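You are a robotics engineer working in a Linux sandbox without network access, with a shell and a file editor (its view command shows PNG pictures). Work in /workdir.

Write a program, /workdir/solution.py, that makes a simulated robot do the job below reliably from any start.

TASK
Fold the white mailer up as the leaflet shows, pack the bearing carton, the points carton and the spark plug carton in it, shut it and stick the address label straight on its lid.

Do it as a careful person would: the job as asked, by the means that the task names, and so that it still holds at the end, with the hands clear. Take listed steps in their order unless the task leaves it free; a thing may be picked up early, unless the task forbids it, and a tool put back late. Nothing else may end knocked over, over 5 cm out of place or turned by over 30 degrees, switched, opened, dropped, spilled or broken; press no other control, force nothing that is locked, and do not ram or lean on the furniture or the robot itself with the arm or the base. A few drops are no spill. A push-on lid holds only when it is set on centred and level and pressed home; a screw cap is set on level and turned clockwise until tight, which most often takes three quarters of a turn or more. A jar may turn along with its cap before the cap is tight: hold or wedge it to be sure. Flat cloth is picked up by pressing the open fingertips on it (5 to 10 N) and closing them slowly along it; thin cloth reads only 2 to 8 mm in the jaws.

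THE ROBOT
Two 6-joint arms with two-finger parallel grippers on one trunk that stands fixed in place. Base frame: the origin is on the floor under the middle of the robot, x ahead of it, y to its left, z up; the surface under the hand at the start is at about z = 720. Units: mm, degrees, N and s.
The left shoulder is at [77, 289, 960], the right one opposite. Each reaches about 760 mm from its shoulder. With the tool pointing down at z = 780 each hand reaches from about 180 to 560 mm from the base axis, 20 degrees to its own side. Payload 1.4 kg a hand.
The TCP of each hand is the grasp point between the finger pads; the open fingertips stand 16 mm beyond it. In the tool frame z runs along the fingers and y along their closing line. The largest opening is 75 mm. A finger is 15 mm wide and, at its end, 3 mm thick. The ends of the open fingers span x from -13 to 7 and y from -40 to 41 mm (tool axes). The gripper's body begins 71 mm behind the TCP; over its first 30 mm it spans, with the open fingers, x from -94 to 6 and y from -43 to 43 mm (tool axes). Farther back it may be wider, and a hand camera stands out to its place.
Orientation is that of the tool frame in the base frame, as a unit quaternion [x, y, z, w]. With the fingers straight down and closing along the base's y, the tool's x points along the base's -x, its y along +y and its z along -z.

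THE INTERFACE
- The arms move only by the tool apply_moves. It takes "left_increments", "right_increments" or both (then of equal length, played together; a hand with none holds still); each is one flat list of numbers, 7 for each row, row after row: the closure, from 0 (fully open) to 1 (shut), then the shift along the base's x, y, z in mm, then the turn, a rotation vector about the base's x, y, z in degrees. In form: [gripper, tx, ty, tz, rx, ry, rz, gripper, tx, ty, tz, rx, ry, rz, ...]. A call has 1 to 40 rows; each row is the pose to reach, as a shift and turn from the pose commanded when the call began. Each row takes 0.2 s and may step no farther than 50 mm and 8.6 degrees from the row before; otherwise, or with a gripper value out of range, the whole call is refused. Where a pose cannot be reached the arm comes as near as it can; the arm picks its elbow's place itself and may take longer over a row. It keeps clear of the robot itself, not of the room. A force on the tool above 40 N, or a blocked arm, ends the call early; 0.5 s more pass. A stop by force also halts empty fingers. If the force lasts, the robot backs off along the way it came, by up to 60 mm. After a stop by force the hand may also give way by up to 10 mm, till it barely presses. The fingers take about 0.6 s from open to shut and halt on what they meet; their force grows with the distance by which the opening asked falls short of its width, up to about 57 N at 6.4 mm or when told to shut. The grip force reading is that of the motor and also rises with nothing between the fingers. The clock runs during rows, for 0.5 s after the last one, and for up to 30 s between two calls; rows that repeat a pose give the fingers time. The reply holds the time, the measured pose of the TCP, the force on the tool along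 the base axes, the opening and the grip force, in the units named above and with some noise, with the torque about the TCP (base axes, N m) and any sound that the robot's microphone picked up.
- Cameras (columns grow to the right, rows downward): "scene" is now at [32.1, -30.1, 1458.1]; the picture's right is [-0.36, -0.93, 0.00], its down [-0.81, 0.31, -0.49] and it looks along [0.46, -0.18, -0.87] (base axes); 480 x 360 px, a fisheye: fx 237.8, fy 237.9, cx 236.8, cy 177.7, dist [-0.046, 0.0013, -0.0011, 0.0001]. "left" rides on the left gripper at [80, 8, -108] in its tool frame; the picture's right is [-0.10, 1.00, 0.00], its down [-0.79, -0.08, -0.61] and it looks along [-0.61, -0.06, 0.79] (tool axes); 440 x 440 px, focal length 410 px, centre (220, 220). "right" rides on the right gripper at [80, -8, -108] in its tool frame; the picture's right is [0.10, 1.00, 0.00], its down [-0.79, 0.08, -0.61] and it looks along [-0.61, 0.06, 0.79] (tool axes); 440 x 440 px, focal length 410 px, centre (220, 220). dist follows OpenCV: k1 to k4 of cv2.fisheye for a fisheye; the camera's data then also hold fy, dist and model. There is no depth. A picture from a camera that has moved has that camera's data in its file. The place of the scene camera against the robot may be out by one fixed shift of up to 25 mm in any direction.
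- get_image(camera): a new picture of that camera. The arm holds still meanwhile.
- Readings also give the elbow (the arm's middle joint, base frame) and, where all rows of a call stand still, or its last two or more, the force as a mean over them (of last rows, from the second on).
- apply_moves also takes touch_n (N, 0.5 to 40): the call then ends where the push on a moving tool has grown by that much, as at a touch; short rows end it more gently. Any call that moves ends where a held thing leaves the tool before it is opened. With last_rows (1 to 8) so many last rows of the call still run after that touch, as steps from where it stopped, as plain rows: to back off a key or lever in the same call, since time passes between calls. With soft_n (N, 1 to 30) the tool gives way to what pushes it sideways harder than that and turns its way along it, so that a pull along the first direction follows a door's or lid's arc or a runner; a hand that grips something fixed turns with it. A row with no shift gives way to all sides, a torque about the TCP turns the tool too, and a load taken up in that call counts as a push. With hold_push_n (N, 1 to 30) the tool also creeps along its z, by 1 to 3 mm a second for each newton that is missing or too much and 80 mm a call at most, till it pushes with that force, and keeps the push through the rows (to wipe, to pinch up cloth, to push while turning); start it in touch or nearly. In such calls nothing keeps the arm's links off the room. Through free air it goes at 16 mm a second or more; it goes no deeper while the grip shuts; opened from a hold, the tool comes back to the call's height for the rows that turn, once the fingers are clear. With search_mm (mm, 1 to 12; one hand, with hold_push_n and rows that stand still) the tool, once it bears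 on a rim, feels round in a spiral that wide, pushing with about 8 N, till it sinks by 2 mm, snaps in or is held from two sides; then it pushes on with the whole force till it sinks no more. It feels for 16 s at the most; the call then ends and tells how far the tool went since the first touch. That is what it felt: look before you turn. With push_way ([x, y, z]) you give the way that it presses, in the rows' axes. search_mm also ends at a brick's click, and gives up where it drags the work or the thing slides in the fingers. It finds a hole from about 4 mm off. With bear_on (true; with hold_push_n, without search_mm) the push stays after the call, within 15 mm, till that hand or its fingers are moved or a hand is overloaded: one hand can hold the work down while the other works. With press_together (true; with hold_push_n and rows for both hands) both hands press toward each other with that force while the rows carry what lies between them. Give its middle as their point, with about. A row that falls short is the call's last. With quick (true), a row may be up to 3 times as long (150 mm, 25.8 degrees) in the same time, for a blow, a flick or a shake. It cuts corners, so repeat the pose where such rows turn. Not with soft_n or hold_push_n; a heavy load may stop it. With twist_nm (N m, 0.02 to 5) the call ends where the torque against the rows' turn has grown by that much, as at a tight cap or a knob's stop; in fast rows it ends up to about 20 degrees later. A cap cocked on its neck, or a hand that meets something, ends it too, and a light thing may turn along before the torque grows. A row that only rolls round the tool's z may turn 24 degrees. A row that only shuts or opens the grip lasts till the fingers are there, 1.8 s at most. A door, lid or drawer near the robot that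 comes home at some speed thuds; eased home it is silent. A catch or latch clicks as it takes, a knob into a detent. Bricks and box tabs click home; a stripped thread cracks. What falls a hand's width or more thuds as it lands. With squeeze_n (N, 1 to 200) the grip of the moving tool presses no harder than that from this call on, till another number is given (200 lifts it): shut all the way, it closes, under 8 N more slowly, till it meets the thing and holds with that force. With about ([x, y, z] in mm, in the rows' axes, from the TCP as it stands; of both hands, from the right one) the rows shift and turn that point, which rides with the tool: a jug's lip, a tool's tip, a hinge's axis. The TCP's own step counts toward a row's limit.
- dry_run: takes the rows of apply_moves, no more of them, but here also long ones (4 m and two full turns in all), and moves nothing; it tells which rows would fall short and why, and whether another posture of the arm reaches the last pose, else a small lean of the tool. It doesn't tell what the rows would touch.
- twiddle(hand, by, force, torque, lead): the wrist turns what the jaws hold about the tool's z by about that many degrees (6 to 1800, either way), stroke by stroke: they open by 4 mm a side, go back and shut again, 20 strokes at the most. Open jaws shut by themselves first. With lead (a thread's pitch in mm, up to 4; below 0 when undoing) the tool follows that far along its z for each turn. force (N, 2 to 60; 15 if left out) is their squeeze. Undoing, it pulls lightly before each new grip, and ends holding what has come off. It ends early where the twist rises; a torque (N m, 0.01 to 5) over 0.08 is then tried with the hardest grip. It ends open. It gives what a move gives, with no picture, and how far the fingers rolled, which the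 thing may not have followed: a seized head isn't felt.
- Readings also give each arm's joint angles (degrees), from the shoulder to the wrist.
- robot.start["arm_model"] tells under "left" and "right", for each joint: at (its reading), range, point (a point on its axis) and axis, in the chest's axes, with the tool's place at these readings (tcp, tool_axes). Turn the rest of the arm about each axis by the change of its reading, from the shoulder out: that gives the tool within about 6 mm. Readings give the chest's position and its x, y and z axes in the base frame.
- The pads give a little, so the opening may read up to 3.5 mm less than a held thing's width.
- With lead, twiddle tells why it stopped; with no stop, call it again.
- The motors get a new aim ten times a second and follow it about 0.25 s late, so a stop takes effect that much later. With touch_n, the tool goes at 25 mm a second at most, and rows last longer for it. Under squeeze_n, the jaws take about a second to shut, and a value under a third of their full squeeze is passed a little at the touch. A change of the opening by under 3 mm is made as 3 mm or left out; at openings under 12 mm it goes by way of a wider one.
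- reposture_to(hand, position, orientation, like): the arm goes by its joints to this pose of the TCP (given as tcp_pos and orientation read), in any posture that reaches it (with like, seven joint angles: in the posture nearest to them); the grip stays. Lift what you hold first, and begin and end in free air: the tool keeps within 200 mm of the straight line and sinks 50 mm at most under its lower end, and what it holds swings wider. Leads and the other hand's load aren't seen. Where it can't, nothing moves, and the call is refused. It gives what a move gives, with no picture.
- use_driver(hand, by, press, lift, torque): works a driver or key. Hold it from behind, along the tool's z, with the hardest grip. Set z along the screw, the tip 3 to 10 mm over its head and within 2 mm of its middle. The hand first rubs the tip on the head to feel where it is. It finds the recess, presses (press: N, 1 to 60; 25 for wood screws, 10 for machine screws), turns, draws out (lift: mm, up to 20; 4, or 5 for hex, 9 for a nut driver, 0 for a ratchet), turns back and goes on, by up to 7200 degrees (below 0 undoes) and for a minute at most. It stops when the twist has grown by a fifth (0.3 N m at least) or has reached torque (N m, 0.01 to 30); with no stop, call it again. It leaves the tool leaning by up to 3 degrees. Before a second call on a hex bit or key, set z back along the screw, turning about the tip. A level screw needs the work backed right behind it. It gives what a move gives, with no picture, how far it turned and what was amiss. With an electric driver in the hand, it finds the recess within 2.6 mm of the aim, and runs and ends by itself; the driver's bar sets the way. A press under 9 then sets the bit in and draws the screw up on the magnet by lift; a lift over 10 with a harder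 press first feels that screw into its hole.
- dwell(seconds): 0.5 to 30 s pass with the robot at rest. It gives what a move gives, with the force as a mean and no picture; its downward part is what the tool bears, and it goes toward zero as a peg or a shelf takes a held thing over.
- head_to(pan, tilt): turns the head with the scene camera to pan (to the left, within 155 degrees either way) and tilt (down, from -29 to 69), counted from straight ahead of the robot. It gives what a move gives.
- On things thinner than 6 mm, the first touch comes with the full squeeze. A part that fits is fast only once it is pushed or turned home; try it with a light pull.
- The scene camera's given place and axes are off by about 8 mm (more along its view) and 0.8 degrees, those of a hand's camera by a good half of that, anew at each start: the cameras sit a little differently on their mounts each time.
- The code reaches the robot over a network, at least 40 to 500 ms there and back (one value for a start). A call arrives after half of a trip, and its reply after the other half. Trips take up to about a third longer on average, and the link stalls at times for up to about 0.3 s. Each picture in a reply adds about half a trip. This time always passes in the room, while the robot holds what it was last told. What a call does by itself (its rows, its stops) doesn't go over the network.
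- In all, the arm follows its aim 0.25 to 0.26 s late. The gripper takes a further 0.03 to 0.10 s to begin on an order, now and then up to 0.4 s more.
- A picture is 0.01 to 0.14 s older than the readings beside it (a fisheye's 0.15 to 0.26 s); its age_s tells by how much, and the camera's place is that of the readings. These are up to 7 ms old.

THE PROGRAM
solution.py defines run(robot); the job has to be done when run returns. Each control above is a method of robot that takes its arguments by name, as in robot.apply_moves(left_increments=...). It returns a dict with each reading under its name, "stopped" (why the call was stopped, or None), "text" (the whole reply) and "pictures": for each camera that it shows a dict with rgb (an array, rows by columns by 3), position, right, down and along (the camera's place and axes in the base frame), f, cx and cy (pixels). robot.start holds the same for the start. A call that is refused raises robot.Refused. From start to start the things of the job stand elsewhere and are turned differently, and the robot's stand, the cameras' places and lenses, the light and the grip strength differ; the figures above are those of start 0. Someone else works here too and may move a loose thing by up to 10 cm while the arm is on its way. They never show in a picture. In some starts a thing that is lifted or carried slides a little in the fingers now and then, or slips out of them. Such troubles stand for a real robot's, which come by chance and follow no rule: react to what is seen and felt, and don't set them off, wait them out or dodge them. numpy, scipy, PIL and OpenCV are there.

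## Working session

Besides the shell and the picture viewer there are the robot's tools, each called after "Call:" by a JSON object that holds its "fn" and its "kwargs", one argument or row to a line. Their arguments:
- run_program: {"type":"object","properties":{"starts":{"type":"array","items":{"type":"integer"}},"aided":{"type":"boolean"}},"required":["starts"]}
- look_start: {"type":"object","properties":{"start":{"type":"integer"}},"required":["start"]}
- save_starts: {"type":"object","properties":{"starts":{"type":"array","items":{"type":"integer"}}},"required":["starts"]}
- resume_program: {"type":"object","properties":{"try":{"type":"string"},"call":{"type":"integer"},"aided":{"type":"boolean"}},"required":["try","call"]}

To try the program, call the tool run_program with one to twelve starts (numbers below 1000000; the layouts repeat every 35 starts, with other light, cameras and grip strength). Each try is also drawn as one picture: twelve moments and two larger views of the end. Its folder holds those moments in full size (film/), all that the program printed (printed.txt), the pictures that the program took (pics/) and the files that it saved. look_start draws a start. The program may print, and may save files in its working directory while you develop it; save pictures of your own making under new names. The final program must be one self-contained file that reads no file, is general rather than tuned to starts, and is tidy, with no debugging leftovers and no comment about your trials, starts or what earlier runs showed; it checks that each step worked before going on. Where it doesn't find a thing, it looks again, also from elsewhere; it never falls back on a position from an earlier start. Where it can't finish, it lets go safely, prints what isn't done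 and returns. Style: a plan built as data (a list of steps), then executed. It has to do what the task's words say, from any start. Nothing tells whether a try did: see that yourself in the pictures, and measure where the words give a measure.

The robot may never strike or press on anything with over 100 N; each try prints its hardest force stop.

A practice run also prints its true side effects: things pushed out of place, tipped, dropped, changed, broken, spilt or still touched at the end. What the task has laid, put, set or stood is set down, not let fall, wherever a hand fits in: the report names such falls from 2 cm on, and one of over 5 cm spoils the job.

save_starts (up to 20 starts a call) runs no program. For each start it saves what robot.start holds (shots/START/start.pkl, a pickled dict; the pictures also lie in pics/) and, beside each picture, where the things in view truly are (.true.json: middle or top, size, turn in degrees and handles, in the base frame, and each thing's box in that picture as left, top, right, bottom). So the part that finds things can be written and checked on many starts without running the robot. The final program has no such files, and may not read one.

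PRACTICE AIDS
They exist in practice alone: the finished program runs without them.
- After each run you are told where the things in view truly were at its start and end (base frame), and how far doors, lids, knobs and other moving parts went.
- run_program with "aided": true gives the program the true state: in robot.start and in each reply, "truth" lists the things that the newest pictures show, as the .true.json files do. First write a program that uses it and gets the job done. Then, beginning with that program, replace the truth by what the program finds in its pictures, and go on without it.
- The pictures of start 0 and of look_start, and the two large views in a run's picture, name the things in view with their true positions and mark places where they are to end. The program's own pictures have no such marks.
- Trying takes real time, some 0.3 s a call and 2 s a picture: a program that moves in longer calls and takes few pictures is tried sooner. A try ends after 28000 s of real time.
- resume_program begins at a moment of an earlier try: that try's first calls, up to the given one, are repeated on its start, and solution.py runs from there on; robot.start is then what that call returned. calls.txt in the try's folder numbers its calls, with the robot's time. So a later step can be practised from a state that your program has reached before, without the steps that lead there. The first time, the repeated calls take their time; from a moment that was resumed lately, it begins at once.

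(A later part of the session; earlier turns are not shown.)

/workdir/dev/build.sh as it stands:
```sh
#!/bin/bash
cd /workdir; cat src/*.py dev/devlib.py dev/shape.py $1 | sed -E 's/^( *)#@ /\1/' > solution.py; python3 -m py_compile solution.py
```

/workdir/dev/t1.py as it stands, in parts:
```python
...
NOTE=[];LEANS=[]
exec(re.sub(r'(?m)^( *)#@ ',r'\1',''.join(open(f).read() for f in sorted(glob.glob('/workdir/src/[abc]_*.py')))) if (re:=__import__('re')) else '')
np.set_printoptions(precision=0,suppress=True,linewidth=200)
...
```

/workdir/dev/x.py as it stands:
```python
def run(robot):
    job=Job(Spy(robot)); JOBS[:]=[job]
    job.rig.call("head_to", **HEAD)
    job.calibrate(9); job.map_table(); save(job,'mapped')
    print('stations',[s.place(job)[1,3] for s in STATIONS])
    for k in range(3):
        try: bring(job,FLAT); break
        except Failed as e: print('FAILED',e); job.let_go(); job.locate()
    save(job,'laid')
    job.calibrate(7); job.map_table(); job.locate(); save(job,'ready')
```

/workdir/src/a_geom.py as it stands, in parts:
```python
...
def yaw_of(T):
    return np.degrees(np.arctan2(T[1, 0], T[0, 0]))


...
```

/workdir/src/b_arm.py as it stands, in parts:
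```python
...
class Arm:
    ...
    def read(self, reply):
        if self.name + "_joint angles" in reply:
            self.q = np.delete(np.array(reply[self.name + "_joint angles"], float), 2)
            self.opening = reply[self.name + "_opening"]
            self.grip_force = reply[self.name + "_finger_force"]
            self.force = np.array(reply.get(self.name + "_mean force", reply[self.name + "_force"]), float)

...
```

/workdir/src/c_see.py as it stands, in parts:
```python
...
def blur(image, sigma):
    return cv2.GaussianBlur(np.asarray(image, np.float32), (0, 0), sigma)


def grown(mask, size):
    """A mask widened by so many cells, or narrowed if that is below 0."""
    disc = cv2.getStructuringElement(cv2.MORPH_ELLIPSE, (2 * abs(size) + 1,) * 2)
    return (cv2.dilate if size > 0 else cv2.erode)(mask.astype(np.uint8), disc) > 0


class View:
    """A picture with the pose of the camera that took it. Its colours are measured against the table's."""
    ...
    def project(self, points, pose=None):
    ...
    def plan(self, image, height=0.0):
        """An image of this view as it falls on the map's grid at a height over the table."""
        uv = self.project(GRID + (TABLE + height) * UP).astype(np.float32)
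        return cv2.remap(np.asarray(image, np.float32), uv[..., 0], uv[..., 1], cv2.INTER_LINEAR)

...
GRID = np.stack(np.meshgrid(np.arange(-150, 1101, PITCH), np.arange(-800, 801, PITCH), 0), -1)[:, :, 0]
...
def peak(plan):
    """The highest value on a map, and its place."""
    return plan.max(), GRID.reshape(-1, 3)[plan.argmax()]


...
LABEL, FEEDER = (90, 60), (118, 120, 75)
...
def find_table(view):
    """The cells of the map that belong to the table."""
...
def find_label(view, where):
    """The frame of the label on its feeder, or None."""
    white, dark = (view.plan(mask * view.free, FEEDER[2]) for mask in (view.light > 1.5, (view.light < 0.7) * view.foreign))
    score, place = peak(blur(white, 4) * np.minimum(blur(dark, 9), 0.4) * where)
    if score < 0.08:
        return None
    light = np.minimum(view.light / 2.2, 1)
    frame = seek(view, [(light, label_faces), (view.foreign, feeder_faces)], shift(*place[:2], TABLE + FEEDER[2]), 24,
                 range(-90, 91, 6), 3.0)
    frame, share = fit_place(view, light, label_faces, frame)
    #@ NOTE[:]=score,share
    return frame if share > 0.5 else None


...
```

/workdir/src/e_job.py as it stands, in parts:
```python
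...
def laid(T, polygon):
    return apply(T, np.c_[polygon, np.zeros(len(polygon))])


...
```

View /workdir/v/a.png

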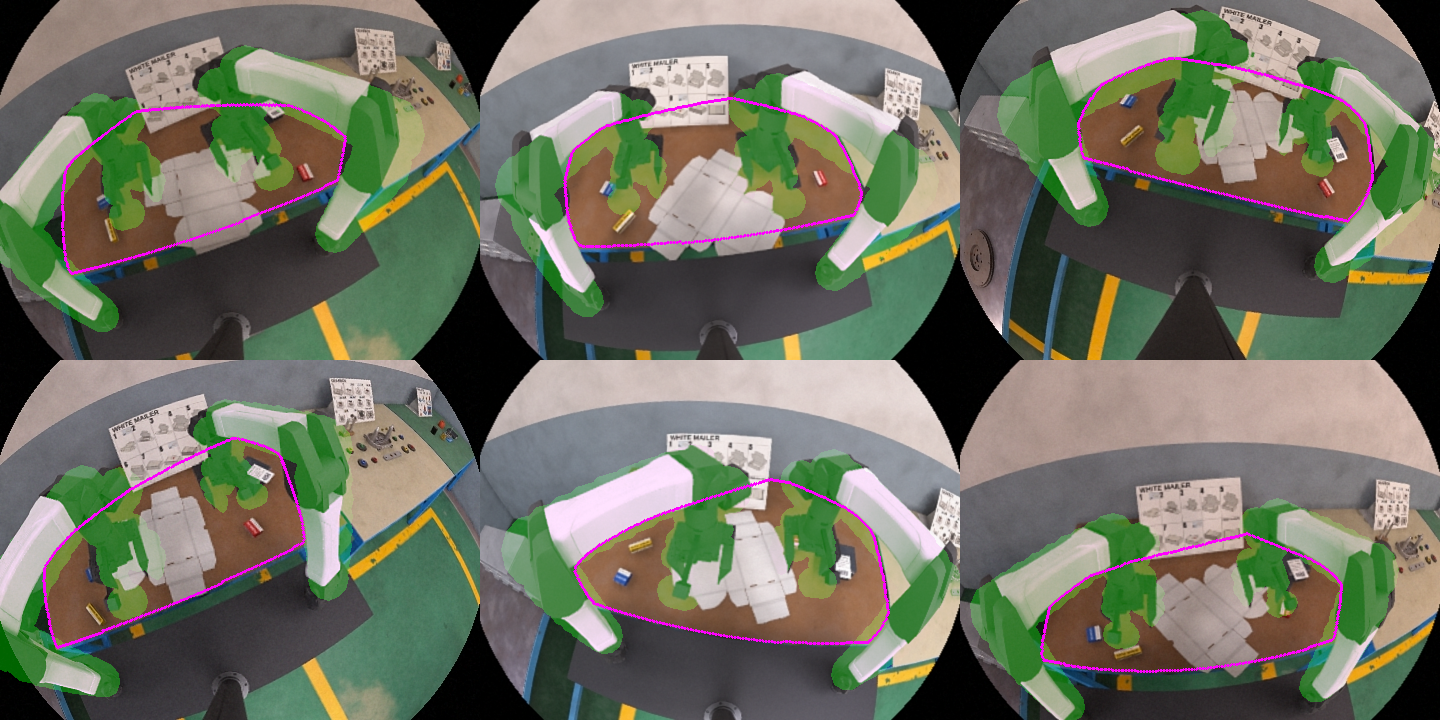

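Call:
{"fn": "run_program", "kwargs": {
  "starts": [20],
  "aided": true
}}

```text
start 20: the program crashed; ended at 159 s after 93 calls; force stops 0; side effects: none; picture: runs/071_start20/film.png
truly, at the start (base frame, mm): white mailer middle [466.0, 18.0, 721.0], turned -2.0 degrees; white mailer inside top [466.0, 22.0, 723.0], turned -2.0 degrees; points carton middle [258.0, -214.0, 730.0], turned -15.0 degrees; spark plug carton middle [343.0, 408.0, 732.0], turned -162.0 degrees; address label middle [476.0, -234.0, 795.0], turned -72.0 degrees; white mailer left front ear middle [336.0, -69.0, 721.0], turned to -0.0 degrees (shut 90.0, open 0.0); white mailer left outer wall middle [332.0, 22.0, 721.0], turned to 0.0 degrees (shut 90.0, open 0.0); white mailer left wall top middle [298.0, 23.0, 721.0], turned to 0.0 degrees (shut 90.0, open 0.0); white mailer left back ear middle [341.0, 112.0, 721.0], turned to 0.0 degrees (shut 90.0, open 0.0); white mailer left inner wall middle [265.0, 24.0, 721.0], turned to 0.0 degrees (shut 90.0, open 0.0); white mailer left lid wing middle [357.0, 205.0, 721.0], turned to 0.0 degrees (shut 90.0, open 0.0); white mailer front wall middle [463.0, -74.0, 721.0], turned to 0.0 degrees (shut 90.0, open 0.0); label feeder middle [512.0, -222.0, 757.0], turned -72.0 degrees; white mailer lid middle [471.0, 200.0, 721.0], turned to -0.0 degrees (shut 90.0, open 0.0); white mailer back wall middle [469.0, 110.0, 721.0], turned to -0.0 degrees (shut 90.0, open 0.0); white mailer tuck flap middle [474.0, 287.0, 721.0], turned to -0.0 degrees (shut 90.0, open 0.0)
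truly, at the end (base frame, mm): white mailer middle [466.0, 18.0, 721.0], turned -2.0 degrees; bearing carton middle [585.0, 336.0, 729.0], turned 106.0 degrees; white mailer inside top [466.0, 22.0, 723.0], turned -2.0 degrees; points carton middle [258.0, -214.0, 730.0], turned -15.0 degrees; spark plug carton middle [343.0, 408.0, 732.0], turned -162.0 degrees; address label middle [476.0, -234.0, 795.0], turned -72.0 degrees; white mailer left lid wing middle [357.0, 205.0, 721.0], turned to 0.0 degrees (shut 90.0, open 0.0); white mailer tuck flap middle [474.0, 287.0, 721.0], turned to -0.0 degrees (shut 90.0, open 0.0); white mailer lid middle [471.0, 200.0, 721.0], turned to -0.0 degrees (shut 90.0, open 0.0); label feeder middle [512.0, -222.0, 757.0], turned -72.0 degrees
truly, parts that move: white mailer left front ear turns from 90 (shut) to 0 (open) degrees: -0 at the start, -0 to -0 on the way, -0 at the end; white mailer left outer wall turns from 90 (shut) to 0 (open) degrees: 0 at the start, 0 to 0 on the way, 0 at the end; white mailer left wall top turns from 90 (shut) to 0 (open) degrees: 0 at the start, 0 to 0 on the way, 0 at the end; white mailer left back ear turns from 90 (shut) to 0 (open) degrees: 0 at the start, 0 to 0 on the way, 0 at the end; white mailer left inner wall turns from 90 (shut) to 0 (open) degrees: 0 at the start, 0 to 0 on the way, 0 at the end; white mailer left lid wing turns from 90 (shut) to 0 (open) degrees: 0 at the start, 0 to 0 on the way, 0 at the end; white mailer front wall turns from 90 (shut) to 0 (open) degrees: 0 at the start, 0 to 0 on the way, 0 at the end; white mailer lid turns from 90 (shut) to 0 (open) degrees: -0 at the start, -0 to -0 on the way, -0 at the end
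   cal left 9 [0.6 2.8 3.  1.7 3.7 1.  3.7 3.5 1.7 1.7 1. ]
   cal right 9 [0.7 2.8 3.  1.7 3.7 1.  3.7 3.5 1.7 1.7 2.5 0.9 2.7 2.2 2.2 1.6 1.2 2.2 2.  1.  0.6]
Traceback (most recent call last):
  File "solution.py", line 2064, in run
    job.calibrate(9); job.map_table(); save(job,'mapped')
                      ~~~~~~~~~~~~~^^
  File "solution.py", line 1055, in map_table
    self.label = self.find(find_label, "label")
                 ~~~~~~~~~^^^^^^^^^^^^^^^^^^^^^
  File "solution.py", line 1047, in find
    raise Failed("the %s isn't found" % what)
<run_path>.Failed: the label isn't found
```

```bash
cd /workdir && wc -l src/* | tail -12; cat > dev/off.py <<'E'
import json,glob,pickle,time,sys,re,os
NOTE=[];LEANS=[]
exec(re.sub(r'(?m)^( *)#@ ',r'\1',''.join(open(f).read() for f in sorted(glob.glob('/workdir/src/*.py')))))
np.set_printoptions(precision=1,suppress=True,linewidth=200)
def load(f):
    d=pickle.load(open(f,'rb')); v=View(d['picture']); v.pose=d['pose']; v.free=np.unpackbits(d['free'])[:v.free.size].reshape(v.free.shape).astype(np.float32); v.d=d; return v
def views(run,name=''): return sorted(glob.glob(f'/workdir/runs/{run}*/v_*{name}*.pkl'))
def draw(v,faces=(),zoom=3,crop=None):
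    im=v.rgb[...,::-1].copy(); im[v.free<.5]=im[v.free<.5]*[.5,1,.5]; im=cv2.resize(im,None,fx=zoom,fy=zoom,interpolation=cv2.INTER_CUBIC)
    for T,p in faces: cv2.polylines(im,[(((v.project(laid(T,p))+.5)*zoom-.5)*8).round().astype(np.int32)],True,(255,0,255),1,cv2.LINE_AA,3)
    return im if crop is None else im[crop[1]*zoom:crop[3]*zoom,crop[0]*zoom:crop[2]*zoom]
def sheet(ims,n):
    ims=list(ims); ims+=[0*ims[0]]*(-len(ims)%n); cv2.imwrite('/workdir/v/a.png',np.vstack([np.hstack(ims[i:i+n]) for i in range(0,len(ims),n)]))
E
cat > /tmp/c.py <<'E'
exec(open('/workdir/dev/off.py').read())
v=load(views('071','scene')[-1]); tab=find_table(v); print(find_label(v,tab),NOTE)
white, dark = (v.plan(mask * v.free, FEEDER[2]) for mask in (v.light > 1.5, (v.light < 0.7) * v.foreign))
s=blur(white, 4) * np.minimum(blur(dark, 9), 0.4); print(peak(s*tab))
a=draw(v,zoom=2); b=cv2.resize((np.dstack([white,dark,s*5]).clip(0,1)*255).astype(np.uint8),(560,720)); cv2.imwrite('v/a.png',np.hstack([a,b]))
E
python3 /tmp/c.py
```

```text
  150 src/a_geom.py
  328 src/b_arm.py
   54 src/b_box.py
  325 src/c_see.py
   74 src/d_cal.py
  278 src/e_job.py
  268 src/e_place.py
  279 src/f_fold.py
  135 src/g_lid.py
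 1891 total
None [np.float32(0.10060654), 0.0]
(np.float32(0.10060654), array([220.,  20.,   0.]))
```

View /workdir/v/a.png

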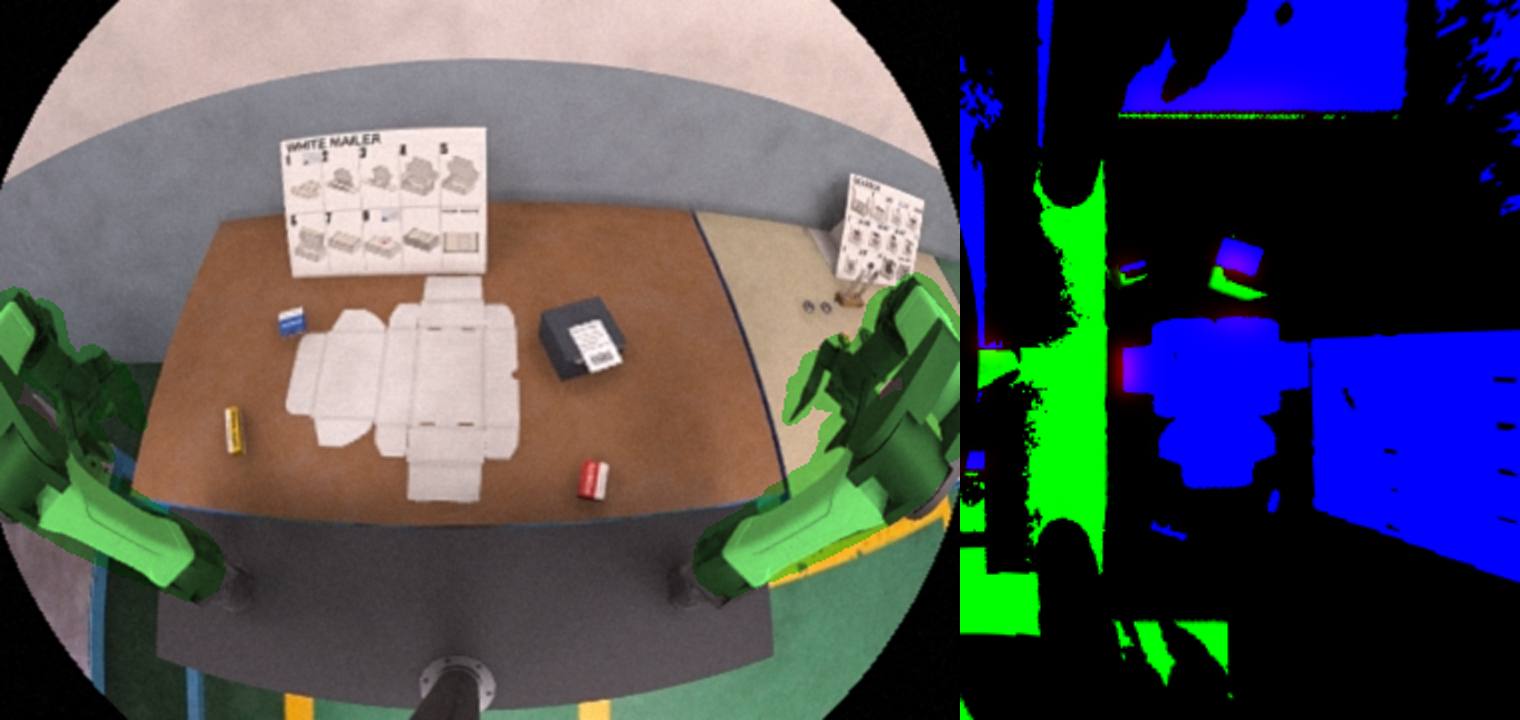

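```bash
cd /workdir && python3 - <<'E'
s=open('src/c_see.py').read()
a=s.index("    white, dark = (view.plan(mask"); b=s.index("    light = np.minimum(view.light / 2.2, 1)")
s=s[:a]+'''    grey = (view.blue - view.red > 0.4) * view.free
    white, dark = (view.plan(grey * shade, FEEDER[2]) * where for shade in (view.light > 1.5, view.light < 1.2))
    score, place = peak(blur(grown(dark > 0.5, -1), 10) * grown(where, -12))
    if score < 0.15:
        return None
    place = peak((blur(white, 4) - blur(white, 14)) * (np.linalg.norm(GRID - place, axis=2) < 95))[1]
'''+s[b:]
open('src/c_see.py','w').write(s)
E
cat > /tmp/c.py <<'E'
exec(open('/workdir/dev/off.py').read())
v=load(views('071','scene')[-1]); tab=find_table(v); f=find_label(v,grown(tab,-2)); print(f[:3,3],yaw_of(f),NOTE)
for f in views('071','right')[-3:]:
    v=load(f); f=find_label(v,grown(tab,-2)); print(f is not None and (f[:3,3],yaw_of(f)),NOTE)
E
python3 /tmp/c.py; dev/build.sh dev/x.py
```

```text
Traceback (most recent call last):
  File "/tmp/c.py", line 2, in <module>
    v=load(views('071','scene')[-1]); tab=find_table(v); f=find_label(v,grown(tab,-2)); print(f[:3,3],yaw_of(f),NOTE)
                                                                                              ~^^^^^^
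TypeError: 'NoneType' object is not subscriptable
```

Call:
{"fn": "run_program", "kwargs": {
  "starts": [20],
  "aided": true
}}

```text
start 20: the program crashed; ended at 125 s after 77 calls; force stops 0; side effects: none; picture: runs/072_start20/film.png
truly, at the start (base frame, mm): white mailer middle [466.0, 18.0, 721.0], turned -2.0 degrees; white mailer inside top [466.0, 22.0, 723.0], turned -2.0 degrees; points carton middle [258.0, -214.0, 730.0], turned -15.0 degrees; spark plug carton middle [343.0, 408.0, 732.0], turned -162.0 degrees; address label middle [476.0, -234.0, 795.0], turned -72.0 degrees; white mailer left front ear middle [336.0, -69.0, 721.0], turned to -0.0 degrees (shut 90.0, open 0.0); white mailer left outer wall middle [332.0, 22.0, 721.0], turned to 0.0 degrees (shut 90.0, open 0.0); white mailer left wall top middle [298.0, 23.0, 721.0], turned to 0.0 degrees (shut 90.0, open 0.0); white mailer left back ear middle [341.0, 112.0, 721.0], turned to 0.0 degrees (shut 90.0, open 0.0); white mailer left inner wall middle [265.0, 24.0, 721.0], turned to 0.0 degrees (shut 90.0, open 0.0); white mailer left lid wing middle [357.0, 205.0, 721.0], turned to 0.0 degrees (shut 90.0, open 0.0); white mailer front wall middle [463.0, -74.0, 721.0], turned to 0.0 degrees (shut 90.0, open 0.0); label feeder middle [512.0, -222.0, 757.0], turned -72.0 degrees; white mailer lid middle [471.0, 200.0, 721.0], turned to -0.0 degrees (shut 90.0, open 0.0); white mailer back wall middle [469.0, 110.0, 721.0], turned to -0.0 degrees (shut 90.0, open 0.0); white mailer tuck flap middle [474.0, 287.0, 721.0], turned to -0.0 degrees (shut 90.0, open 0.0)
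truly, at the end (base frame, mm): white mailer middle [466.0, 18.0, 721.0], turned -2.0 degrees; bearing carton middle [585.0, 336.0, 729.0], turned 106.0 degrees; white mailer inside top [466.0, 22.0, 723.0], turned -2.0 degrees; points carton middle [258.0, -214.0, 730.0], turned -15.0 degrees; spark plug carton middle [343.0, 408.0, 732.0], turned -162.0 degrees; address label middle [476.0, -234.0, 795.0], turned -72.0 degrees; white mailer left lid wing middle [357.0, 205.0, 721.0], turned to 0.0 degrees (shut 90.0, open 0.0); white mailer tuck flap middle [474.0, 287.0, 721.0], turned to -0.0 degrees (shut 90.0, open 0.0); white mailer lid middle [471.0, 200.0, 721.0], turned to -0.0 degrees (shut 90.0, open 0.0); label feeder middle [512.0, -222.0, 757.0], turned -72.0 degrees
truly, parts that move: white mailer left front ear turns from 90 (shut) to 0 (open) degrees: -0 at the start, -0 to -0 on the way, -0 at the end; white mailer left outer wall turns from 90 (shut) to 0 (open) degrees: 0 at the start, 0 to 0 on the way, 0 at the end; white mailer left wall top turns from 90 (shut) to 0 (open) degrees: 0 at the start, 0 to 0 on the way, 0 at the end; white mailer left back ear turns from 90 (shut) to 0 (open) degrees: 0 at the start, 0 to 0 on the way, 0 at the end; white mailer left inner wall turns from 90 (shut) to 0 (open) degrees: 0 at the start, 0 to 0 on the way, 0 at the end; white mailer left lid wing turns from 90 (shut) to 0 (open) degrees: 0 at the start, 0 to 0 on the way, 0 at the end; white mailer front wall turns from 90 (shut) to 0 (open) degrees: 0 at the start, 0 to 0 on the way, 0 at the end; white mailer lid turns from 90 (shut) to 0 (open) degrees: -0 at the start, -0 to -0 on the way, -0 at the end
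   cal left 9 [0.6 2.1 2.6 2.2 2.6 1.2 2.4 3.5 0.9 1.3 0.8]
   cal right 9 [0.7 2.1 2.6 2.2 2.6 1.2 2.4 3.5 1.  1.3 3.  1.4 3.1 1.9 2.9 2.5 1.5 2.4 2.8 0.8 0.5]
    bearing carton [581. 343.] 99 [-3.7  7.3 -7.4]
    points carton [ 256. -213.] 79 [-2.1  1.1  4. ]
    spark plug carton [340. 413.] 17 [-3.1  5.2 -1. ]
    address label [ 473. -230.] 18 [-3.1  3.6 -0.1]
Traceback (most recent call last):
  File "solution.py", line 2066, in run
    job.calibrate(9); job.map_table(); save(job,'mapped')
                                       ~~~~^^^^^^^^^^^^^^
  File "solution.py", line 1921, in save
    with open(f'ck_{name}.pkl','wb') as f: P(f).dump((job,spy.n))
                                           ~~~~~~~~~^^^^^^^^^^^^^
AttributeError: Can't get local object 'list_cartons.<locals>.<lambda>'
```

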